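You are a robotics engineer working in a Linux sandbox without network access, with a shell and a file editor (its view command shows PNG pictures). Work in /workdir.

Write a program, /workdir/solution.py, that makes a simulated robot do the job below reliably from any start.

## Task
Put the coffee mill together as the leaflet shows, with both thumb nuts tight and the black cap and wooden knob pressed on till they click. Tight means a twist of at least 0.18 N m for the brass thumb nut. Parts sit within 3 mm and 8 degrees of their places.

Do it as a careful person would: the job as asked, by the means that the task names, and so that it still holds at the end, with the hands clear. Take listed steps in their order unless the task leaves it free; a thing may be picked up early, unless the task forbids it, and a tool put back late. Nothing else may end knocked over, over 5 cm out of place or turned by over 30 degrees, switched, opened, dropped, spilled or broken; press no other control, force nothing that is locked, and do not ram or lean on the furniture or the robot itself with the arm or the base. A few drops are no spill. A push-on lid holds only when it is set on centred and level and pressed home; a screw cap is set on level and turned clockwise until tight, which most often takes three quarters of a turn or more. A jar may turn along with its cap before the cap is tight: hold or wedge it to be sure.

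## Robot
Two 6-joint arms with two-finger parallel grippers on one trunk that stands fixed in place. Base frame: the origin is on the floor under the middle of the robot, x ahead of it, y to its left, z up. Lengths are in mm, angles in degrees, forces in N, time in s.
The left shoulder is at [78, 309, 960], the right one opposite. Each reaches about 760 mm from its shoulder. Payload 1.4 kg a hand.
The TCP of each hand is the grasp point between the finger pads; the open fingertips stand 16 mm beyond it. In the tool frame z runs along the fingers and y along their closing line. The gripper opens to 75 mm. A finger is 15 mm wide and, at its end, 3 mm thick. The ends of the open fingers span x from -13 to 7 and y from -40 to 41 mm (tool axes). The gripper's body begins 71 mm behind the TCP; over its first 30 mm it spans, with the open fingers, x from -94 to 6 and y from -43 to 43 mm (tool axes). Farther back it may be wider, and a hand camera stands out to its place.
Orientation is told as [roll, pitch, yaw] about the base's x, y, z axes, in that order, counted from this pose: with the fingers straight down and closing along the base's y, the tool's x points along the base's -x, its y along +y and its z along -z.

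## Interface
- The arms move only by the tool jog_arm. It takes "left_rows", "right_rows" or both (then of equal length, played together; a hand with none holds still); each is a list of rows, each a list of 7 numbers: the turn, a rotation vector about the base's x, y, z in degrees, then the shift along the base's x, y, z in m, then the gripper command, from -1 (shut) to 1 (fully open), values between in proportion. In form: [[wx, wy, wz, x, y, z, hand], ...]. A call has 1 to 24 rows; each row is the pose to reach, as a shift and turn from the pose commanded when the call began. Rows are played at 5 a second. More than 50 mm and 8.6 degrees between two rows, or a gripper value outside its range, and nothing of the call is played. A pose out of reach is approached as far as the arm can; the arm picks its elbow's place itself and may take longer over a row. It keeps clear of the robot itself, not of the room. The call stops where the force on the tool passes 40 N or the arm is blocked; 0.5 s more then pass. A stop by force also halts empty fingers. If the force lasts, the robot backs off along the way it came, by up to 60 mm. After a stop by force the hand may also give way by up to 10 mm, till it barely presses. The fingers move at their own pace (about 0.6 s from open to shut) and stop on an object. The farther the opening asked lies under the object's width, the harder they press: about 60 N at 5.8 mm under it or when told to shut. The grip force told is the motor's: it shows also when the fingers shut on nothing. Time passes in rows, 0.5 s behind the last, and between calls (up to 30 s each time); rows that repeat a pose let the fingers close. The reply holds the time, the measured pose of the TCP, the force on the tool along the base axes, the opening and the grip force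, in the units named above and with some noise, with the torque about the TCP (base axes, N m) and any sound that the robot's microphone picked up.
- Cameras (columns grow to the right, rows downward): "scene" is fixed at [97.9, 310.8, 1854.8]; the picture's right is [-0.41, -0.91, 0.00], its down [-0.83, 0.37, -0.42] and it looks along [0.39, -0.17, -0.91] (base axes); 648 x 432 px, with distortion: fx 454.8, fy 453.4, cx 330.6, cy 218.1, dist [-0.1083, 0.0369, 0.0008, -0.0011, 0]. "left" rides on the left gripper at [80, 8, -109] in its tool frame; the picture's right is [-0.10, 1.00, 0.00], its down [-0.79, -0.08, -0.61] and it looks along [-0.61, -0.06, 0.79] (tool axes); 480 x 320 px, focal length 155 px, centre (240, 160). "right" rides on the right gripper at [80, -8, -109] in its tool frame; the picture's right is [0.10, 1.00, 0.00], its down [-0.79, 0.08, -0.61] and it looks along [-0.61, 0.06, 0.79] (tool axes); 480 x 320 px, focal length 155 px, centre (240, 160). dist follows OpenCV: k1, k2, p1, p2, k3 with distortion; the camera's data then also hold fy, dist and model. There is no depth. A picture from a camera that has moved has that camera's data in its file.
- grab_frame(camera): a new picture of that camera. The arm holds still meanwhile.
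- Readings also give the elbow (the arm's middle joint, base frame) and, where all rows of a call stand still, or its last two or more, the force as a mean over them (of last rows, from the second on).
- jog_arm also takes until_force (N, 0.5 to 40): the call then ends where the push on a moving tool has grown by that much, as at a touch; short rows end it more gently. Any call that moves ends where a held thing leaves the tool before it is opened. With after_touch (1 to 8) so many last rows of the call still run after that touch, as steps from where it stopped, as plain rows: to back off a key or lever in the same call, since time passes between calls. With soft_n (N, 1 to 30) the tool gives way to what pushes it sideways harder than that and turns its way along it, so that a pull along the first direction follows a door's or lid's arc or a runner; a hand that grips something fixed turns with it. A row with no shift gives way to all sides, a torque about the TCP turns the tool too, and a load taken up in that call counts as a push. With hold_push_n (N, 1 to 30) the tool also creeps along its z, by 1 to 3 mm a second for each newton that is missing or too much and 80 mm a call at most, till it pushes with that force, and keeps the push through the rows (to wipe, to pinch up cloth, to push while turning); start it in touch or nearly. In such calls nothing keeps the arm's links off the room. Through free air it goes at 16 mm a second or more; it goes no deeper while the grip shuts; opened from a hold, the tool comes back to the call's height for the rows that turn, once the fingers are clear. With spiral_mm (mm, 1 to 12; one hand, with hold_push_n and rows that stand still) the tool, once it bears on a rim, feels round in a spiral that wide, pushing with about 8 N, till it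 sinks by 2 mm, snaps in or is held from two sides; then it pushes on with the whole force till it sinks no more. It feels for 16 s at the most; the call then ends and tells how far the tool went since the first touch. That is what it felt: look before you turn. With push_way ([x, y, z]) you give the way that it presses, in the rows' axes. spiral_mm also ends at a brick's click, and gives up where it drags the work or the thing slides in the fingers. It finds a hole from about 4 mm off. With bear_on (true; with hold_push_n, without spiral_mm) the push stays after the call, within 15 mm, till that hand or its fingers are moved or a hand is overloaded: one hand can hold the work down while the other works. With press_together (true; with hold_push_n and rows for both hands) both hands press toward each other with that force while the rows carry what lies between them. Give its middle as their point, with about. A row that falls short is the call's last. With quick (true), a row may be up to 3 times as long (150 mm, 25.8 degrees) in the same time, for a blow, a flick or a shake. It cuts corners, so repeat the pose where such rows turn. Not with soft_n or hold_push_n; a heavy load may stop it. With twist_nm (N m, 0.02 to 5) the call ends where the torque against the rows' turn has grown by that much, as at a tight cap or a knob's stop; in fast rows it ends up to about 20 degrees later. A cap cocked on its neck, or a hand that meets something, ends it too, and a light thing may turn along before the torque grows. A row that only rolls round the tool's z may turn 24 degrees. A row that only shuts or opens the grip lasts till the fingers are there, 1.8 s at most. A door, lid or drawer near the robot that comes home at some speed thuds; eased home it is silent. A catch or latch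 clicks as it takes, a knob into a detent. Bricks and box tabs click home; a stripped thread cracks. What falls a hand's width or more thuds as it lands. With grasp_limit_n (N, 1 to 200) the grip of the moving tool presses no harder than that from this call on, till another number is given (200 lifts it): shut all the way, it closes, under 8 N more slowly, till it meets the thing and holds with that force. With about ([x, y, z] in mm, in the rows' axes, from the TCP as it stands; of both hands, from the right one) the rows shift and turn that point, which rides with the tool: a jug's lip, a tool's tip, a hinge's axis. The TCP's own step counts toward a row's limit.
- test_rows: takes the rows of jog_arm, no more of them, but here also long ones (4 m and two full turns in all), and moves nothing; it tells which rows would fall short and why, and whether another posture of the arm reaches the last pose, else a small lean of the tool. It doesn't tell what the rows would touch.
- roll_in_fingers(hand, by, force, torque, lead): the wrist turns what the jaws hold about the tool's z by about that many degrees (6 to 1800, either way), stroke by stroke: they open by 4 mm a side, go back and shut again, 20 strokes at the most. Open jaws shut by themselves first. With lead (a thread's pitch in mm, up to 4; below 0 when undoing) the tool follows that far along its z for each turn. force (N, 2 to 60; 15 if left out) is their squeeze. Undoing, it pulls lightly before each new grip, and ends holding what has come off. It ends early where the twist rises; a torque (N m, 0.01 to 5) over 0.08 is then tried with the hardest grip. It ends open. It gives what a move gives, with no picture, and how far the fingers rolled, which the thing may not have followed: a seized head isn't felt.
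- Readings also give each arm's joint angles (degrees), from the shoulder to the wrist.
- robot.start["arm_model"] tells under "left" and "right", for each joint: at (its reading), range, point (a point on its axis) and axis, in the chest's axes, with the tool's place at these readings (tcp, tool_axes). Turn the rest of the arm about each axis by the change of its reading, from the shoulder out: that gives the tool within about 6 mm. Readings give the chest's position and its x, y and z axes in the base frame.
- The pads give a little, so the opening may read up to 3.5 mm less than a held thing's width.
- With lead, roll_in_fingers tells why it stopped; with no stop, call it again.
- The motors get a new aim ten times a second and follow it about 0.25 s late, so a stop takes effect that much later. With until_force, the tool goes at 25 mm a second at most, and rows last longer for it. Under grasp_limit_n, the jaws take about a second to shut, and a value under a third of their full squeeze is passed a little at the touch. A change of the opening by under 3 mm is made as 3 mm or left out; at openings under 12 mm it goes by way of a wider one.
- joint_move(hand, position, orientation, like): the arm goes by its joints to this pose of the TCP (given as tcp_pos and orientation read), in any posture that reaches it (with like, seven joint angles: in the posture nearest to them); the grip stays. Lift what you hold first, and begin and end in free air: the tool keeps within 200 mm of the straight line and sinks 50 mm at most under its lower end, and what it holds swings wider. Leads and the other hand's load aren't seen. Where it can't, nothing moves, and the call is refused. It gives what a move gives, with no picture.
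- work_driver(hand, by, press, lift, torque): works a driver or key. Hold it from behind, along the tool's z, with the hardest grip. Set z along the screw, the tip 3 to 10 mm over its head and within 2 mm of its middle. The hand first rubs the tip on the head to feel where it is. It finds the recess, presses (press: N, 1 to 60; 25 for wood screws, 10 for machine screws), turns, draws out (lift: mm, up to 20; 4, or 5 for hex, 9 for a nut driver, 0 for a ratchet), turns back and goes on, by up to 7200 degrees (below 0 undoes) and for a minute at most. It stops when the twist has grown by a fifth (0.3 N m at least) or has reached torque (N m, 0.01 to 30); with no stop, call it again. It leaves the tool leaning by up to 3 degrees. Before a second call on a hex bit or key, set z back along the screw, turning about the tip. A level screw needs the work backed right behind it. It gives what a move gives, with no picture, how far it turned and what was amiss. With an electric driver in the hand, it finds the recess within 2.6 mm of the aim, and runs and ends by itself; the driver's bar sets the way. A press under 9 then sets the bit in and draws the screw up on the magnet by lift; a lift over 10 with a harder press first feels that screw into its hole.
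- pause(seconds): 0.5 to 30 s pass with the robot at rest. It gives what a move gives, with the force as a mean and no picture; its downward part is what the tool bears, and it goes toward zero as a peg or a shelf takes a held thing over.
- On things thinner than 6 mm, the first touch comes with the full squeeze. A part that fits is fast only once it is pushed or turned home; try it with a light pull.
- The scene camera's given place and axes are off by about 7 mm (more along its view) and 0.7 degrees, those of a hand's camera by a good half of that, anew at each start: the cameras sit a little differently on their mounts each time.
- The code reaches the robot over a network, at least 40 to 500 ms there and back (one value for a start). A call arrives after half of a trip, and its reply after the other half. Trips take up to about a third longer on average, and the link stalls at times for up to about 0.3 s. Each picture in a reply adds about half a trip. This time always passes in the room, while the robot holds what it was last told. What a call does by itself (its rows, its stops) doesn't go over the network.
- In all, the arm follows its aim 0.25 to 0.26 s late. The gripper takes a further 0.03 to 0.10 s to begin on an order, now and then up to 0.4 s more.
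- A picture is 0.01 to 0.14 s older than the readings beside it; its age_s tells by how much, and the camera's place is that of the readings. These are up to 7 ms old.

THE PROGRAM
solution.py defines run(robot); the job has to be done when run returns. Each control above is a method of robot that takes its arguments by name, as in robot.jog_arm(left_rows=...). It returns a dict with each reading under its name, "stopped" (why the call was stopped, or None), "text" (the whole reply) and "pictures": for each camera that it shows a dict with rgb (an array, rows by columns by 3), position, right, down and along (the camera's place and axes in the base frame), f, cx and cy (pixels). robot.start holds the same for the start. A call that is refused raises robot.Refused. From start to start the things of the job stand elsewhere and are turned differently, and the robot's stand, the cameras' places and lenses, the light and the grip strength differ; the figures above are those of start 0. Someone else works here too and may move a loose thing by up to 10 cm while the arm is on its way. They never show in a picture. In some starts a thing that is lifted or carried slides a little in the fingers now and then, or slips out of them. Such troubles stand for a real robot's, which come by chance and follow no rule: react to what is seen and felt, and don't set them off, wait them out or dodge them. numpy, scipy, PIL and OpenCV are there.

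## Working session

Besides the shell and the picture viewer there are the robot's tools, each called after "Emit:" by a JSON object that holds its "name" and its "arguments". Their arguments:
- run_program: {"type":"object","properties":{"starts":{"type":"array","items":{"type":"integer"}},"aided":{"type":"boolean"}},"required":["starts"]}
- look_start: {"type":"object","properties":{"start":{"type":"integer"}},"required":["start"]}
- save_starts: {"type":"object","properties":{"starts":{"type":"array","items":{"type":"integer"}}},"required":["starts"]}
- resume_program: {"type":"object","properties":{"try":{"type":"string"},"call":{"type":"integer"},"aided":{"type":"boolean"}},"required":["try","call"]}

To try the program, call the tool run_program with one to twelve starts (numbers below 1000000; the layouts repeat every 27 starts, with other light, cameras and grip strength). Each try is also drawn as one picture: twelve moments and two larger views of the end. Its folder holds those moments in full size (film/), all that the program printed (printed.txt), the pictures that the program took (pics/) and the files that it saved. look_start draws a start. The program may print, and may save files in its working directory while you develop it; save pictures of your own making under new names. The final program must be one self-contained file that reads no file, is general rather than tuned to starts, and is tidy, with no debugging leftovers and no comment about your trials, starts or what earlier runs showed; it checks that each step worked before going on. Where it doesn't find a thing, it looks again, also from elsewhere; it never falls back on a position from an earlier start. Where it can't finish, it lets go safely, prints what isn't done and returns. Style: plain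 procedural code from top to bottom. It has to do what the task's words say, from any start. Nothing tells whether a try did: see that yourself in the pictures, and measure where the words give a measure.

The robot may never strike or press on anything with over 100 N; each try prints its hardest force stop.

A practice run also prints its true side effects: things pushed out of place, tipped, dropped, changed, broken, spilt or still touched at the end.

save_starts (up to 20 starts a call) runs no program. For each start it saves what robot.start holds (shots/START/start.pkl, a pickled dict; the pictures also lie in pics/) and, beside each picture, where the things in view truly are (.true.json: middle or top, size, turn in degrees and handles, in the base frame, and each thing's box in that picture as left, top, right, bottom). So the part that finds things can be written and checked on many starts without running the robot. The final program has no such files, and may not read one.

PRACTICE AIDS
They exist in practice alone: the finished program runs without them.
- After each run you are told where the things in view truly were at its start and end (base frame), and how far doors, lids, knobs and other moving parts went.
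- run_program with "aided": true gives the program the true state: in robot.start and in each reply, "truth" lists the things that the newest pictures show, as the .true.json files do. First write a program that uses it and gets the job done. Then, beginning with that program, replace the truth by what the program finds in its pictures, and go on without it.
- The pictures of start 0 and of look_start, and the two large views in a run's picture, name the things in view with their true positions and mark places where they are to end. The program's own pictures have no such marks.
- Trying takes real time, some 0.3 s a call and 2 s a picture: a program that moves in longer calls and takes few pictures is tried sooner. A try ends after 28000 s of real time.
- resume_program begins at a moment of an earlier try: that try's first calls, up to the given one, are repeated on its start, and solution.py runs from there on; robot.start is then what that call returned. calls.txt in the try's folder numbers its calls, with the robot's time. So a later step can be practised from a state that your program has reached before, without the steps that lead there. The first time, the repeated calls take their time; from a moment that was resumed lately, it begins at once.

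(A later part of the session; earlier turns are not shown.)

```bash
cd /workdir && ls && wc -l src/*.py && cat mk.sh && cat src/a_base.py src/b_shapes.py
```

```text
ba.py
chk.py
dims.py
e1.py
e10.py
e2.py
e3.py
e4.py
e5.py
e6.py
e7.py
e8.py
e9.py
g.sh
gaps.py
kinsim.py
lay.py
mk.sh
mont.py
o.sh
off.py
pics
runs
s.sh
shots
solution.py
src
src_039
src_043
src_044
start0
sub.py
t1.py
t2.py
t3.py
t4.py
t5.py
t6.py
t7.py
t8.py
v
   221 src/a_base.py
   217 src/b_shapes.py
   270 src/c_motion.py
   223 src/d_vision.py
    58 src/dev.py
   178 src/e_survey.py
    29 src/ex1.py
    15 src/ex2.py
    11 src/ex3.py
    22 src/ex4.py
    13 src/ex5.py
   171 src/f_find.py
   159 src/g_plan.py
   425 src/h_handle.py
   242 src/i_steps.py
    79 src/j_main.py
    59 src/kin0.py
    86 src/vis0.py
  2478 total
#!/bin/bash
cd /workdir; cat src/[a-k]_*.py src/dev.py src/$1.py > solution.py; python chk.py solution.py
"""Put the coffee mill together in the order of its leaflet.

The arms first calibrate themselves on the mill's fixed body and survey the table. Each part is then
found by fitting its outline to the hand cameras' pictures, lined up over its place under the eyes
of both hands, lowered, and checked. Lengths are in mm, angles in degrees, poses are 4x4 matrices.
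"""
from contextlib import suppress
from itertools import product
from types import SimpleNamespace as Record

import cv2
import numpy as np
from scipy.optimize import least_squares
from scipy.spatial.transform import Rotation

HANDS = ("left", "right")
OTHER = {"left": "right", "right": "left"}
TABLE = 740.0
UP = np.array([0.0, 0.0, 1.0])
FINGERS_DOWN = np.diag([-1.0, 1.0, -1.0])

world = Record()
chance = np.random.default_rng(0)


class Trouble(Exception):
    """A step did not work out."""


# ---------------------------------------------------------------- geometry

def unit(v):
    return v / (np.linalg.norm(v, axis=-1, keepdims=True) + 1e-12)


def wrap(angle, period=360.0):
    return (angle + period / 2) % period - period / 2


def heading(v):
    return np.degrees(np.arctan2(v[..., 1], v[..., 0]))


def turn(vector):
    return Rotation.from_rotvec(vector, degrees=True).as_matrix()


def turn_vector(R):
    return Rotation.from_matrix(R).as_rotvec(degrees=True)


def about(axis, angle):
    """Rotation matrices about the x (0), y (1) or z (2) axis."""
    a = np.radians(angle)
    i, j = (axis + 1) % 3, (axis + 2) % 3
    R = np.zeros(np.shape(a) + (3, 3))
    R[..., axis, axis] = 1
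    R[..., i, i] = R[..., j, j] = np.cos(a)
    R[..., j, i], R[..., i, j] = np.sin(a), -np.sin(a)
    return R


def pose(R, p=(0, 0, 0)):
    T = np.zeros(np.broadcast_shapes(np.shape(R)[:-2], np.shape(p)[:-1]) + (4, 4))
    T[..., :3, :3], T[..., :3, 3], T[..., 3, 3] = R, p, 1
    return T


def shift(p):
    return pose(np.eye(3), p)


def raised(T, height):
    return shift(np.multiply.outer(height, UP)) @ T


def inverse(T):
    return np.linalg.inv(T)


def apply(T, points):
    """Points (n, 3) under poses (..., 4, 4) give (..., n, 3); one point gives (..., 3)."""
    points = np.asarray(points, float)
    if points.ndim == 1:
        return T[..., :3, :3] @ points + T[..., :3, 3]
    return points @ np.swapaxes(T[..., :3, :3], -1, -2) + T[..., None, :3, 3]


def nudged(T, step):
    """T turned about its own origin by step[:3] and shifted by step[3:], in base axes."""
    return pose(turn(step[..., :3]) @ T[:3, :3], T[:3, 3] + step[..., 3:])


def difference(T, origin):
    turned = turn_vector(T[..., :3, :3] @ np.swapaxes(origin[..., :3, :3], -1, -2))
    return np.concatenate([turned, T[..., :3, 3] - origin[..., :3, 3]], -1)


def lean(T):
    return np.degrees(np.arccos(np.clip(T[..., 2, 2], -1, 1)))


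def pointing(azimuth, tilt):
    """Tool axes with a level closing line, the fingers tilted from straight down toward azimuth."""
    return about(2, azimuth) @ about(1, -np.asarray(tilt)) @ FINGERS_DOWN


def grid(*axes):
    return np.array(list(product(*axes)), float)


# ---------------------------------------------------------------- arm model

SHOULDER = {"left": np.array([60.0, 300.0, 960.0]), "right": np.array([60.0, -300.0, 960.0])}
LINKS = np.array([264.0, 252.24, 74.0])
SHOULDER_OUT, FOREARM_BEND = 20.0, 13.76
WRIST = np.array([-44.0, 0.0, -166.3])
JOINT_LOW = np.array([-100, -60, 18, -86, -80, -114])
JOINT_HIGH = np.array([100, 110, 168, 86, 80, 114])
JOINT_SIGNS = {"left": [-1, 1, 1, 1, 1, 1], "right": [1, 1, 1, 1, -1, -1]}
SAG = np.array([0, 0.042, 0.07, 0.3, 0.6, 0])
BACKLASH = np.array([0.14, 0.06, 0.02, 0.03, 0.1, 0.045])

# What calibration finds: joint zeros, turn and shift of the shoulder, shift of the tool, turn of the camera.
CAL_MEAN = np.array([-0.15, 0.37, -0.41, 0, 0, 0, 0, -0.5, 0, 0, 0, 0, -1.7, 0, -0.7, 0, 0.1, 0])
CAL_SPREAD = np.array([0.45, 0.35, 0.4, 2.5, 2.5, 2.8, 0.25, 0.3, 0.1, 2, 2, 1, 0.4, 0.4, 0.7, 0.3, 0.3, 0.3])


def link_angles(q):
    return np.radians(np.cumsum(q[..., 1:4], -1) - [0, FOREARM_BEND, 0])


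def link_ends(hand, q):
    """Elbow, wrist pitch joint and wrist centre."""
    a, swing = link_angles(q), np.radians(q[..., :1])
    out, up = SHOULDER_OUT + np.cumsum(LINKS * np.sin(a), -1), np.cumsum(LINKS * np.cos(a), -1)
    return SHOULDER[hand] + np.stack([out * np.cos(swing), out * np.sin(swing), up], -1)


def forward(hand, q):
    """Tool pose for the joints swing, shoulder, elbow, wrist pitch, wrist side and roll."""
    R = about(2, q[..., 0]) @ about(1, q[..., 1:4].sum(-1) - 180) @ about(0, q[..., 4])
    R = R @ about(2, q[..., 5]) @ FINGERS_DOWN
    return pose(R, link_ends(hand, q)[..., 2, :] - R @ WRIST)


def jacobian(hand, q, point=(0, 0, 0)):
    """Turn and shift of a point of the tool per degree of each joint."""
    return 100 * difference(forward(hand, q + 0.01 * np.eye(6)) @ shift(point), forward(hand, q) @ shift(point)).T


def joints(hand, T):
    """Joint angles for tool poses; out of reach the elbow comes out straight."""
    w = apply(T, WRIST) - SHOULDER[hand]
    swing = heading(w)
    R = about(2, -swing) @ T[..., :3, :3] @ FINGERS_DOWN
    pitch = np.arctan2(R[..., 0, 2], R[..., 2, 2])
    side, roll = -np.arcsin(np.clip(R[..., 1, 2], -1, 1)), np.arctan2(R[..., 1, 0], R[..., 1, 1])
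    upper, fore, wrist = LINKS
    out = np.hypot(w[..., 0], w[..., 1]) - SHOULDER_OUT + wrist * np.sin(pitch)
    up = w[..., 2] + wrist * np.cos(pitch)
    bend = np.arccos(np.clip((out ** 2 + up ** 2 - upper ** 2 - fore ** 2) / (2 * upper * fore), -1, 1))
    shoulder = np.arctan2(out, up) - np.arctan2(fore * np.sin(bend), upper + fore * np.cos(bend))
    elbow = bend + np.radians(FOREARM_BEND)
    return np.stack([swing, *np.degrees([shoulder, elbow, pitch + np.pi - shoulder - elbow, side, roll])], -1)


def joint_loads(q):
    """The torques (N m) that the arm's own weight puts on its joints."""
    a, side = link_angles(q), np.radians(q[..., 4])
    wrist = 0.6 * np.sin(a[..., 2]) * (1 + np.cos(side))
    elbow = wrist + 5.5 * np.sin(a[..., 1])
    shoulder = elbow + 9 * np.sin(a[..., 0])
    return np.stack([0 * side, shoulder, elbow, wrist, 0.6 * np.sin(side) * np.cos(a[..., 2]), 0 * side], -1)


def joint_error(cal, q, slack):
    """How far the links lie from the motors' readings."""
    return cal[:6] - BACKLASH * slack + SAG * joint_loads(q)


def shoulder_error(hand, cal):
    return pose(turn(cal[6:9]), cal[9:12] + SHOULDER[hand]) @ shift(-SHOULDER[hand])


def true_pose(hand, cal, q, slack):
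    return shoulder_error(hand, cal) @ forward(hand, q + joint_error(cal, q, slack)) @ shift(cal[12:15])


def motor_angles(hand, T, slack=0.0):
    """The readings at which the tool truly stands at T."""
    cal = world.arm[hand].cal
    q = joints(hand, inverse(shoulder_error(hand, cal)) @ T @ shift(-cal[12:15]))
    return q - joint_error(cal, q - cal[:6], slack)


def joint_room(hand, T):
    """Degrees left to the nearest joint limit; negative where T is out of reach."""
    q = motor_angles(hand, T)
    return np.minimum(q - JOINT_LOW, JOINT_HIGH - q).min(-1)


def tool(hand):
    arm = world.arm[hand]
    return true_pose(hand, arm.cal, arm.q, arm.slack)


def read_pose(reply, hand):
    R = Rotation.from_euler("xyz", reply[hand + "_orientation"], degrees=True).as_matrix()
    return pose(R @ FINGERS_DOWN, reply[hand + "_tcp_pos"])


def read_joints(reply, hand):
    """Joint angles from the pose and the angles read together, which evens out their rounding."""
    T = read_pose(reply, hand)
    q = joints(hand, T)
    told = (np.delete(reply[hand + "_joint angles"], 2) - [0, 0, 0, 0, 90, 0]) * JOINT_SIGNS[hand]
    J = jacobian(hand, q)
    return q + np.linalg.solve(J.T @ J + np.eye(6), told - q)


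# ---------------------------------------------------------------- shapes of the things

def line(a, b, step=2.0):
    """Edge samples: rows of a point and the piece of edge that it stands for."""
    a, b = np.asarray(a, float), np.asarray(b, float)
    n = max(1, round(np.linalg.norm(b - a) / step))
    return np.c_[a + np.outer((np.arange(n) + 0.5) / n, b - a), np.tile((b - a) / n, (n, 1))]


def polygon(corners, step=2.0):
    return np.vstack([line(a, b, step) for a, b in zip(corners, [*corners[1:], corners[0]])])


def circle(radius, centre, R=np.eye(3), step=2.0):
    n = int(2 * np.pi * radius / step) + 6
    spokes = R @ about(2, np.arange(n) * 360 / n)
    return np.c_[centre + radius * spokes[:, :, 0], spokes[:, :, 1] * 2 * np.pi * radius / n]


def shape(turned=(), boxes=(), marks=(), step=2.0):
    """A thing made of turned profiles (x, y, [(radius, z), ...]), boxes and lines on its faces."""
    edges, cones = list(marks), []
    for x, y, profile in turned:
        profile = np.array(profile, float)
        way = unit(np.diff(profile, axis=0))
        sharp = np.r_[True, (way[1:] * way[:-1]).sum(1) < 0.8, True]
        cones += [[x, y, *a, *b] for a, b in zip(profile, profile[1:])]
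        edges += [circle(r, [x, y, z], step=step) for r, z in profile[sharp] if r > 0]
    for x0, x1, y0, y1, z0, z1 in boxes:
        corners = [(x0, y0), (x1, y0), (x1, y1), (x0, y1)]
        edges += [polygon([(*c, z) for c in corners], step) for z in (z0, z1)]
        edges += [line((*c, z0), (*c, z1), step) for c in corners]
    edges, cones = np.vstack(edges), np.reshape(cones, (-1, 6))
    middle = (edges[:, :3].min(0) + edges[:, :3].max(0)) / 2
    return Record(edges=edges, cones=cones, walls=cones[cones[:, 5] > cones[:, 3] + 1.5],
                  boxes=np.reshape(boxes, (-1, 3, 2)).astype(float), middle=middle,
                  radius=np.linalg.norm(edges[:, :3] - middle, axis=1).max())


BODY_TOP, STUD_Y, STUD_TOP, CRANK_ARM = 77.0, 74.0, 102.5, 95.0
SHAPES = {
    "body": shape(
        [(0, y, [(3.2, BODY_TOP), (3.2, STUD_TOP), (0, STUD_TOP)]) for y in (STUD_Y, -STUD_Y)],
        [(-55.8, 55.8, -114.9, 114.9, 0, 8.2), (-48.8, 48.8, -93.8, 93.8, 53.5, BODY_TOP),
         (-44.6, 44.6, 29.3, 89.7, 8.2, 53.5), (-44.6, 44.6, -89.7, -29.3, 8.2, 53.5)],
        [circle(25.6, [0, 0, BODY_TOP]), polygon(grid((-48.8, 48.8), (-93.8, 93.8), [59])[[0, 1, 3, 2]], 3),
         polygon([(-45, -37, 21.6), (-45, -83.3, 21.6), (-45, -83.3, 42.1), (-45, -37, 42.1)], 3)]
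        + [circle(5.2, [x, y, 9.7]) for x, y in product((-42.9, 42.9), (-103.8, 103.8))], step=3),
    "table": shape([], [(-250, 150, -600, 600, -0.5, 0)], step=12),
    "leaflet": shape([], [(0, 1, -210, 210, 0, 307)], step=6),
    "drawer": shape(
        [], [(-39.5, 39.5, -27.4, 27.4, 0, 39.7), (-46.6, -40, -27.7, 27.7, 0, 41.5)],
        [polygon([(x, y, 39.7) for x, y in ((-36.2, -24.2), (36.2, -24.2), (36.2, 24.2), (-36.2, 24.2))])]
        + [circle(8.5, [x, 0, 22], about(1, 90)) for x in (-57.7, -64.7)]),
    "ring": shape([(0, 0, [(24.9, 0), (24.9, 17.3), (20.8, 17.3), (18.4, 9)])]),
    "spindle": shape([(0, 0, [(0, 0), (16.5, 0), (8.4, 21), (5.7, 21), (5.7, 79.5), (4.2, 79.5),
                              (4.2, 118), (3.4, 118), (3.4, 130.7), (0, 130.7)])]),
    "hopper": shape(
        [(0, 0, [(22.4, 4), (39.9, 35.5), (39.9, 45.5), (36.7, 45.5), (36.7, 36), (19, 4)]),
         (0, 0, [(13.5, 26), (13.5, 36.7), (9.3, 36.7)])],
        [(-87.9, 87.9, -27.8, 27.8, 0, 4)],
        [circle(3.8, [x, 0, 4]) for x in (STUD_Y, -STUD_Y)]
        + [line([14 * s, y, 36.7], [34 * s, y, 36.7]) for s, y in product((1, -1), (3.9, -3.9))]),
    "nut": shape([(0, 0, [(0, 0), (8.8, 0), (8.8, 5.7), (14.7, 5.7), (14.7, 17.6), (0, 17.6)])],
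                 marks=[circle(3, [0, 0, z]) for z in (0, 17.6)]),
    "bush": shape([(0, 0, [(0, 0), (8.9, 0), (8.9, 12), (13.2, 12), (13.2, 17.7), (0, 17.7)])],
                  marks=[circle(6.3, [0, 0, z]) for z in (0, 17.7)]),
    "lid": shape([(0, 0, [(0, 0), (35, 0), (35, 5), (39.8, 5), (39.8, 8), (14.8, 8.4), (14.8, 22.5), (0, 22.5)])],
                 marks=[circle(7.1, [0, 0, 22.5])]),
    "dial": shape([(0, 0, [(0, 0), (23.7, 0), (23.7, 8.1), (11.9, 8.1), (11.9, 17.5), (0, 17.5)])],
                  marks=[circle(4.5, [0, 0, 17.5])]),
    "crank": shape([(0, 0, [(0, 0), (12.8, 0), (12.8, 16.7), (0, 16.7)]),
                    (CRANK_ARM, 0, [(3.9, 5), (3.9, 28.8), (0, 29.3)])],
                   [(10, 103.5, -7.8, 7.8, 0, 5)], [circle(4.6, [0, 0, 16.7])]),
    "cap": shape([(0, 0, [(0, 0), (12.8, 0), (12.8, 15), (10.8, 19), (0, 19)])]),
    "knob": shape([(0, 0, [(0, 0), (13.9, 0.4), (13.9, 35.4), (11.6, 39.1), (0, 39.1)])],
                  marks=[circle(4.2, [0, 0, 0])]),
}
SYMMETRY = {"drawer": 360, "crank": 360, "hopper": 180}  # The other parts are round.

# The angles about its x axis at which a part can rest on the table: first the usual one, then those after a fall.
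LEANS = {"drawer": (0, 90, -90, 180), "ring": (0, 90, 180), "spindle": (0, 95.7), "hopper": (0, 71.2, 180),
         "nut": (0, 44, 90, 180), "bush": (0, 70.3, 180), "lid": (0, 180), "dial": (0, 90, 180),
         "crank": (0, 95, -95), "cap": (0, 90, 180), "knob": (90, 0, 180)}


def thing(name, kind, T, state="loose"):
    """state is one of fixed, loose, lost, held, placed and fitted."""
    return Record(name=name, kind=kind, shape=SHAPES[kind], T=T, state=state, score=0.0, entered=False)


def middle_of(item):
    return apply(item.T, item.shape.middle)


def points_of(item):
    return apply(item.T, item.shape.edges[:, :3])


def loose_parts():
    return [item for item in world.things.values() if item.state == "loose"]


def grounded(kind, T, floor=TABLE):
    """Poses raised or lowered till the part just touches the floor."""
    return raised(T, floor - apply(T, SHAPES[kind].edges[:, :3])[..., 2].min(-1))


def resting_poses(kind, leans):
    """All the distinct poses about the origin in which a part rests at one of the leans."""
    poses = []
    for angle in leans:
        T = pose(about(0, angle))
        period = 360 if angle % 180 else SYMMETRY.get(kind, 1)
        poses += list(pose(about(2, np.arange(0, period, 7.5))) @ shift(apply(T, SHAPES[kind].middle) * [0, -1, 0]) @ T)
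    return grounded(kind, np.array(poses), 0)


def upset(kind, T):
    return np.abs(lean(T) - LEANS[kind][0]) > 12


def outline(form, eye):
    """Edge samples of a shape together with its silhouette as seen from eye."""
    edges = [form.edges]
    for x, y, r0, z0, r1, z1 in form.walls:
        cosine = (r0 + (r1 - r0) * (eye[2] - z0) / (z1 - z0)) / (np.hypot(eye[0] - x, eye[1] - y) + 1e-9)
        if abs(cosine) < 1:
            for a in np.arctan2(eye[1] - y, eye[0] - x) + np.array([1, -1]) * np.arccos(cosine):
                edges.append(line(*[[x + r * np.cos(a), y + r * np.sin(a), z] for r, z in ((r0, z0), (r1, z1))]))
    return np.vstack(edges)


def hidden_by(item, points, eye):
    """Which points have the item between themselves and the eye."""
    to_item, form = inverse(item.T), item.shape
    P = apply(to_item, points)
    D = apply(to_item, eye) - P
    far = np.linalg.norm(D, axis=1, keepdims=True)
    D = D / far + 1e-9
    near = np.linalg.norm(np.cross(form.middle - P, D), axis=1) < form.radius + 1
    if not near.any():
        return near
    P, D, far = P[near], D[near], far[near]
    hit = np.zeros(len(P), bool)
    for box in form.boxes:
        t = (box - P[:, :, None]) / D[:, :, None]
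        enter, leave = t.min(2).max(1), t.max(2).min(1)
        hit |= (leave > enter + 0.2) & (leave > 1) & (enter < far[:, 0])
    x, y, r0, z0, r1, z1 = form.cones.T
    height = np.where(z1 == z0, 1e-3, z1 - z0)
    px, py, pz, slope = P[:, :1] - x, P[:, 1:2] - y, P[:, 2:] - z0, (r1 - r0) / height
    r, dr = r0 + slope * pz, slope * D[:, 2:]
    a, b = D[:, :1] ** 2 + D[:, 1:2] ** 2 - dr ** 2, px * D[:, :1] + py * D[:, 1:2] - r * dr
    root = b * b - a * (px ** 2 + py ** 2 - r ** 2)
    for sign in (1, -1):
        t = (sign * np.sqrt(np.abs(root)) - b) / a
        along = (pz + t * D[:, 2:]) / height
        hit |= ((root > 0) & (t > 1) & (t < far) & (along >= 0) & (along <= 1)).any(1)
    near[near] = hit
    return near


def distance_to(item, points):
    """Distance of points (..., 3) from an item, whose hollows count as filled."""
    to_item, form = inverse(item.T), item.shape
    local = points @ to_item[:3, :3].T + to_item[:3, 3]
    distance = np.linalg.norm(local - form.middle, axis=-1) - form.radius
    near = distance < 70
    P = local[near]
    beyond = [np.maximum(box[:, 0] - P, P - box[:, 1]) for box in form.boxes]
    beyond += [np.c_[np.hypot(P[:, 0] - x, P[:, 1] - y) - np.interp(P[:, 2], (z0, z1), (r0, r1)),
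                     np.maximum(z0 - P[:, 2], P[:, 2] - z1)] for x, y, r0, z0, r1, z1 in form.walls]
    distance[near] = np.min([np.linalg.norm(np.maximum(b, 0), axis=1) + np.minimum(b.max(1), 0) for b in beyond], 0)
    return distance


# ---------------------------------------------------------------- the leaflet

def step(seat, mouths=(), release=0, guide=None, guided=0):
    return Record(seat=seat, mouths=mouths, release=release, guide=guide, guided=guided)


# In the leaflet's order: the seat (x, y, z, yaw) on the body; the heights above it at which the part meets a mouth
# or a shoulder, each with the play there; the height at which the fingers let go; the loose pin that it goes onto;
# and the height down to which it has to follow that pin.
STEPS = {
    "drawer": step((-4.5, 0, 10, 0)),
    "ring": step((0, 0, 60, 0), [(17.5, 0.35)], 11),
    "spindle": step((0, 0, 60, 0), [(14.5, 0.4)]),
    "hopper": step((0, 0, 78, 90), [(114, 3), (25.5, 0.4)]),
    "left nut": step((0, STUD_Y, 83, 0), [(20, 0.35)], 6),
    "right nut": step((0, -STUD_Y, 83, 0), [(20, 0.35)], 6),
    "bush": step((0, 0, 104.5, 0), [(87.5, 0.8), (73.5, 0.6), (35.5, 0.5), (11, 0.4)], 8.5, "spindle", 31.5),
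    "lid": step((0, 0, 118.5, 0), [(73.5, 1), (21, 0.7)], 0, "spindle", 17),
    "dial": step((0, 0, 141.6, 0), [(50.5, 0.5), (37, 0.4)], 0, "spindle", 33),
    "crank": step((0, 0, 159.7, -90), [(32.5, 0.5), (19, 0.4)], 0, "spindle", 15),
    "cap": step((0, 0, 178.7, 0), [(13.5, 0.4)], 0, "spindle", 9),
    "knob": step((0, -CRANK_ARM, 164.7, 0), [(24.5, 0.4)], 4, "crank"),
}


def on_body(x, y, z, yaw=0):
    return world.things["body"].T @ pose(about(2, yaw), [x, y, z])


def seat_of(name):
    return on_body(*STEPS[name].seat)


def stations(name):
    """The poses through which a held part is brought to its seat, the last first."""
    if name == "drawer":
        return np.array([on_body(x, 0, z) for x, z in ((-49, 11), (-75, 11), (-100, 11), (-100, 45))])
    return raised(seat_of(name), np.linspace(STEPS[name].release, STEPS[name].mouths[0][0] + 22, 4))
```

```bash
cd /workdir && cat src/c_motion.py
```

```text
# ---------------------------------------------------------------- keeping clear

# Balls (x, y, z, radius) in the tool frame that cover one finger and the rest of the hand.
FINGER_BALLS = np.array([
    (5.5, 1.2, 13.5, 2), (-1, 1.2, 13.5, 2), (5, 2, 6, 2.5), (-8, 2, 6, 2.5), (-1, 2, 4, 2.5),
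    (4.5, 2.5, -2, 3), (-14, 2.5, -2, 3), (-5, 3, -5, 3), (4, 3.5, -12, 4), (-20, 3.5, -12, 4),
    (-8, 4, -16, 5), (2, 6, -24, 6), (-26, 5, -24, 6), (0, 9, -37, 9), (-17, 8, -33, 9), (-35, 7, -38, 9),
    (-3, 13, -57, 14), (-26, 12, -54, 14), (-50, 10, -54, 12), (-70, 10, -62, 11), (-86, 10, -66, 10)])
HAND_BALLS = np.array(
    [(x, y, -83, 17) for x, y in product((-8, -32, -56, -80), (-29, 0, 29))]
    + [(*corner, 6) for corner in product((0, -89), (-38, 38), (-76, -96))]
    + [(-44, 0, z, 34) for z in (-110, -140, -175)]
    + [(-80, 0, -110, 20), (10, 0, -128, 9), (35, 0, -126, 9), (60, 0, -124, 9)])
PAD, TIP, TOE = np.array([(1.5, 0, 6), (4, 0, 15), (-1, 0, 15)])  # Where the fingers grip, push ahead and press down.
CAMERA_BALL = {"left": (88, 9, -122, 14), "right": (88, -9, -122, 14)}


def block(T, *box):
    return Record(shape=shape(boxes=[box], step=20), T=T)


def balls(hand, T, opening, load=None):
    """Centres and radii of balls round the forearm, the hand and its load (part, pose in the tool)."""
    finger = FINGER_BALLS + [0, opening / 2, 0, 0]
    finger[:, 3] -= np.clip(7 + finger[:, 2] / 5, 0, 9)  # The fingertips may come closer to things than the rest.
    local = np.vstack([finger, finger * [1, -1, 1, 1], HAND_BALLS, CAMERA_BALL[hand]])
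    if load:
        points = apply(load[1], outline(load[0].shape, np.array([1e3, 0, 0]))[::5, :3])
        local = np.vstack([local, np.c_[points, np.zeros(len(points))]])
    q = joints(hand, T)
    elbow, pitch_joint, wrist = np.moveaxis(link_ends(hand, q), -2, 0)
    motor = wrist + 62 * (about(2, q[..., 0]) @ about(1, q[..., 1:4].sum(-1) - 180))[..., 0]
    links = np.stack([motor] + [pitch_joint + k * (elbow - pitch_joint) for k in (0, 0.2, 0.4, 0.7)], -2)
    return np.concatenate([apply(T, local[:, :3]), links], -2), np.r_[local[:, 3], 41, [39] * 4]


def room_around(points, ignore=()):
    """Distance of points from the nearest thing known in the room."""
    gaps = [distance_to(item, points) - (5 if item.kind == "leaflet" else 0) for item in world.things.values()
            if item.state != "held" and item.name not in ignore]
    return np.min(gaps + [distance_to(item, points) for item in world.room.values()] + [points[..., 2] - TABLE], 0)


def clearance(hand, T, opening, load=None, ignore=(), other_arm=True):
    """Least distance between the arm at poses T and everything else."""
    centres, radii = balls(hand, T, opening, load)
    gap = (room_around(centres, ignore) - radii).min(-1)
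    if other_arm:
        other = world.arm[OTHER[hand]]
        for centre, radius in zip(*balls(OTHER[hand], tool(OTHER[hand]), other.opening)):
            gap = np.minimum(gap, (np.linalg.norm(centres - centre, axis=-1) - radii).min(-1) - radius - 15)
        if other.load:
            gap = np.minimum(gap, (distance_to(other.load[0], centres) - radii).min(-1) - 10)
    return gap


# ---------------------------------------------------------------- moving

STIFFNESS = np.radians([80, 80, 80, 10, 5, 5])  # N m for each degree between command and joint.

# Friction holds a joint back by so many degrees, and by so many more for each N m of load.
FRICTION = np.array([[0.25, 0.28, 0.3, 0.5, 0.53, 0.55], [0, 0.098, 0.085, 0.45, 0.42, 0]])

# Learned while moving: each joint's share of that friction, its uncompensated share of load, and the weight held.
DRAG_MEAN = np.r_[[1.0] * 6, 0, -0.035, -0.025, -0.022, -0.07, 0, 0]
DRAG_SPREAD = np.r_[[0.25] * 6, [0.02] * 6, 0.3]
LAG_SCATTER = np.array([0.2, 0.25, 0.3, 0.2, 0.13, 0.13])

# A pulse moves a joint by the gain times what it has beyond the friction, give or take the scatter.
PULSE_GAIN = np.array([0.25, 0.6, 0.5, 0.4, 0.3, 0.3])
PULSE_SCATTER = np.array([0.05, 0.15, 0.15, 0.05, 0.05, 0.1])


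def take_readings(reply):
    world.reply = reply
    world.heard += str(reply.get("heard", ""))
    for hand, arm in world.arm.items():
        q = read_joints(reply, hand)
        arm.slack = np.clip(arm.slack + (q - arm.q) / 0.2, -1, 1)
        arm.q, arm.width = q, reply[hand + "_gripper_width"]
        if arm.load:
            arm.load[0].T = tool(hand) @ arm.load[1]


def hold_still():
    """Command the poses that the arms are at, so that the commanded poses are known again."""
    for hand, arm in world.arm.items():
        position, orientation = (world.reply[hand + key] for key in ("_tcp_pos", "_orientation"))
        arm.command = arm.q
        with suppress(world.robot.Refused):
            take_readings(world.robot.joint_move(hand=hand, position=position, orientation=orientation))


def play(hand, commands, **options):
    """Send joint commands as rows, splitting steps that are too long for one row."""
    arm = world.arm[hand]
    steps = [arm.command]
    for q in commands:
        step = difference(forward(hand, q), forward(hand, steps[-1]))
        pieces = int(max(np.linalg.norm(step[:3]) / 8, np.linalg.norm(step[3:]) / 46)) + 1
        steps += list(np.linspace(steps[-1], q, pieces + 1)[1:])
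    for first in range(1, len(steps), 24):
        batch, origin = steps[first:first + 24], forward(hand, arm.command)
        rows = [[*(difference(forward(hand, q), origin) / [1, 1, 1, 1e3, 1e3, 1e3]).tolist(),
                 float(np.clip(arm.opening / 37.5 - 1, -1, 1))] for q in batch]
        take_readings(world.robot.jog_arm(**{hand + "_rows": rows}, **options))
        arm.command = batch[-1]
        reason = world.reply["stopped"]
        if reason or any("out of reach" in key for key in world.reply):
            hold_still()
            if reason or np.linalg.norm(difference(forward(hand, arm.q), forward(hand, batch[-1]))) > 30:
                raise Trouble(f"the {hand} arm was stopped: {reason or 'out of reach'}")


def strain(hand, q, force, point=PAD):
    """How far beyond q to command the joints for a point of the tool to exert a force (N)."""
    return np.degrees(force) / 1000 @ jacobian(hand, q, point)[3:] / STIFFNESS


def lag_terms(hand, q, way):
    """The matrix that turns the arm's drag into how far its joints, moving in these ways, trail their commands."""
    load, loads = world.arm[hand].load, joint_loads(q)
    carried = strain(hand, q, UP, apply(load[1], load[0].shape.middle)) if load else np.zeros(6)
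    return np.c_[np.diag(way * (FRICTION[0] + FRICTION[1] * np.abs(loads))), np.diag(loads / STIFFNESS), carried]


def command_for(hand, q, way=0):
    return q + lag_terms(hand, q, way) @ world.arm[hand].drag


def at_rest(hand):
    """The command under which the arm stays where it is and presses on nothing."""
    return command_for(hand, world.arm[hand].q)


def learn_drag(hand):
    """Refine the drag by the lag at the end of a move through free air."""
    arm = world.arm[hand]
    terms = lag_terms(hand, arm.q, arm.way)
    for j in np.flatnonzero(arm.way):
        surprise, reach = arm.command[j] - arm.q[j] - terms[j] @ arm.drag, arm.drag_doubt @ terms[j]
        gain = reach / max(terms[j] @ reach + LAG_SCATTER[j] ** 2, surprise ** 2 / 4)
        arm.drag, arm.drag_doubt = arm.drag + gain * surprise, arm.drag_doubt - np.outer(gain, reach)


def set_fingers(hand, opening, force=200):
    if world.arm[hand].opening == 0:
        play(hand, [at_rest(hand)])
    world.arm[hand].opening = opening
    play(hand, [at_rest(hand)] * 4, grasp_limit_n=force)


def follow(hand, poses, rest=2, push=0.0):
    """Lead the tool through true poses, commanding each joint ahead by what friction holds back."""
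    arm = world.arm[hand]
    wanted = motor_angles(hand, np.asarray(poses))
    way, commands = np.zeros(6), []
    for q, step in zip(wanted, np.diff(np.vstack([arm.q - BACKLASH * arm.slack, wanted]), axis=0)):
        way = np.clip(way + step / 0.25, -1, 1)
        commands.append(command_for(hand, q + BACKLASH * way, way) + strain(hand, q, -push * UP))
    before = np.vstack([arm.q, wanted])[-8:]
    play(hand, commands + commands[-1:] * rest)
    arm.way = np.trunc(way) * (way * step > 0.05) * ((way * (arm.q - before)).max(0) > 0.5)


def pulse(hand, change, J):
    """Move the fewest joints that give a small change, by a short pulse that avoids their stick-slip."""
    arm, J = world.arm[hand], J * grid(*[(0, 1)] * 6)[1:, None]
    steps = np.linalg.pinv(J, 1e-2) @ change
    miss = (((J @ steps[..., None])[..., 0] - change) ** 2).sum(1)
    miss += ((J * (PULSE_SCATTER + 0.2 * np.abs(steps[:, None]))) ** 2).sum((1, 2))
    step = np.clip(steps[miss.argmin()], -1, 1).round(3)
    way, link = np.sign(step), arm.q - BACKLASH * arm.slack
    side = (way > 0).astype(int), np.arange(6)
    start = np.where(way == 0, arm.q, link + 2 * BACKLASH * way)
    beyond = way * arm.pulse[side] + np.tanh(2 * step) / 2 / PULSE_GAIN + step * np.abs(step) / 2
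    play(hand, [command_for(hand, start, 1.2 * way) + beyond, command_for(hand, start) + np.clip(step, -0.3, 0.3)])
    made = arm.q - BACKLASH * arm.slack - link
    PULSES.append((hand, step, made, arm.pulse[side], arm.q))  #D
    stuck = way * made < 0.02 * way ** 2
    arm.pulse[side] += np.clip(0.4 * way * (step - made) / PULSE_GAIN, -0.25, 0.15) + 0.1 * stuck
    arm.pulse = np.clip(arm.pulse, -0.7, 1.2)


def settle(hand, T, point=PAD, gauge=np.diag([0.9, 0.9, 0.9, 1.2, 1.2, 1.2])):
    """Bring the tool to rest at T; gauge turns the miss at one of its points into shares of what is allowed."""
    world.arm[hand].pulse *= 0.6
    for _ in range(10):
        miss = gauge @ difference(T @ shift(point), tool(hand) @ shift(point))
        if np.abs(miss).max() < 1:
            break
        pulse(hand, miss, gauge @ jacobian(hand, world.arm[hand].q, point))


def straight(start, end, step=30.0):
    change = difference(end, start)
    n = int(max(np.linalg.norm(change[:3]) / min(step / 2, 7), np.linalg.norm(change[3:]) / step)) + 1
    return nudged(start, np.outer(np.arange(1, n + 1) / n, change))


def glide(hand, end, step=6.0):
    follow(hand, straight(tool(hand), end, step))


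def swing(hand, start, end):
    """Poses from start to end on an arc about the shoulder."""
    frames = [pose(about(2, heading(T[:3, 3] - SHOULDER[hand])), SHOULDER[hand]) for T in (start, end)]
    a, b = inverse(frames[0]) @ start, inverse(frames[1]) @ end
    roll = [joints(hand, T)[5] for T in (start, end)]
    a, b = a @ pose(about(2, roll[0])), b @ pose(about(2, roll[1]))
    change, sweep = difference(b, a), difference(frames[1], frames[0])
    n = int(max(np.linalg.norm(change[:3]) / 6, np.linalg.norm(change[3:]) / 30, abs(sweep[2]) / 3.5,
                abs(roll[1] - roll[0]) / 7)) + 1
    k = np.arange(1, n + 1) / n
    spin = pose(about(2, -roll[0] - k * (roll[1] - roll[0])))
    return nudged(frames[0], np.outer(k, sweep)) @ nudged(a, np.outer(k, change)) @ spin


def way_out(hand, T, steps, opening):
    """Poses by which the arm gets from T into the open, each a small step clearer and higher than the last."""
    path, load = [T], world.arm[hand].load
    while len(path) <= steps and (clearance(hand, path[-1], opening, load) < 30 or path[-1][2, 3] < 880):
        options = nudged(path[-1], chance.uniform(-1, 1, (150, 6)) * [3, 3, 3, 12, 12, 12])
        merit = np.minimum(clearance(hand, options, opening, load), 3 * joint_room(hand, options))
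        path.append(options[np.argmax(np.minimum(merit, 32) + 0.25 * options[:, 2, 3])])


def route(hand, end):
    """The lowest path to end that stays in reach and well clear of everything, or None."""
    arm = world.arm[hand]
    opening = max(arm.opening, arm.width)
    for steps in (0, 4, 10, 25):
        first, last = (way_out(hand, T, steps, opening) for T in (tool(hand), end))
        ends = np.array([first[-1], last[-1]])
        at_ends, least_room = clearance(hand, ends, opening, arm.load), min(0, joint_room(hand, ends).min()) - 1
        out = (ends[:, :3, 3] - SHOULDER[hand]) * [1, 1, 0]
        for inward, height in product((0, 60, 140), (0, 820, 860, 900, 940, 980, 1020, 1060)):
            back = np.clip(np.linalg.norm(out, axis=1) - 280, 0, inward)
            vias = shift(-back[:, None] * unit(out)) @ raised(ends, np.maximum(height - ends[:, 2, 3], 0))
            path = np.concatenate([straight(ends[0], vias[0], 20), swing(hand, *vias), straight(vias[1], ends[1], 20)])
            from_ends = np.linalg.norm(path[:, None, :3, 3] - ends[:, :3, 3], axis=2)
            needed = np.minimum((at_ends - 2 + 0.12 * from_ends).min(1), 22)
            if joint_room(hand, path).min() > least_room and np.all(clearance(hand, path, opening, arm.load) > needed):
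                return np.concatenate([first[1:], path, last[:-1][::-1]])


def go_along(hand, path):
    """Follow a path through free air, slowly where there is little room."""
    arm = world.arm[hand]
    paces = np.clip(2 * clearance(hand, path, max(arm.opening, arm.width), arm.load) - 20, 5, 50)
    follow(hand, np.concatenate(list(map(straight, [tool(hand), *path], path, paces))), rest=3)
    learn_drag(hand)


def travel(hand, *ends):
    """Go to the first of the poses to which there is a clear way."""
    for end in ends:
        if joint_room(hand, end) > -1 and (path := route(hand, end)) is not None:
            return go_along(hand, path)
    raise Trouble(f"the {hand} arm has no clear way")


def park(hand):
    azimuth = 25 if hand == "left" else -25
    T = pose(pointing(azimuth, 10), SHOULDER[hand] + about(2, azimuth) @ [250, 0, 30])
    if np.abs(difference(T, tool(hand))).max() > 15:
        travel(hand, T)
```

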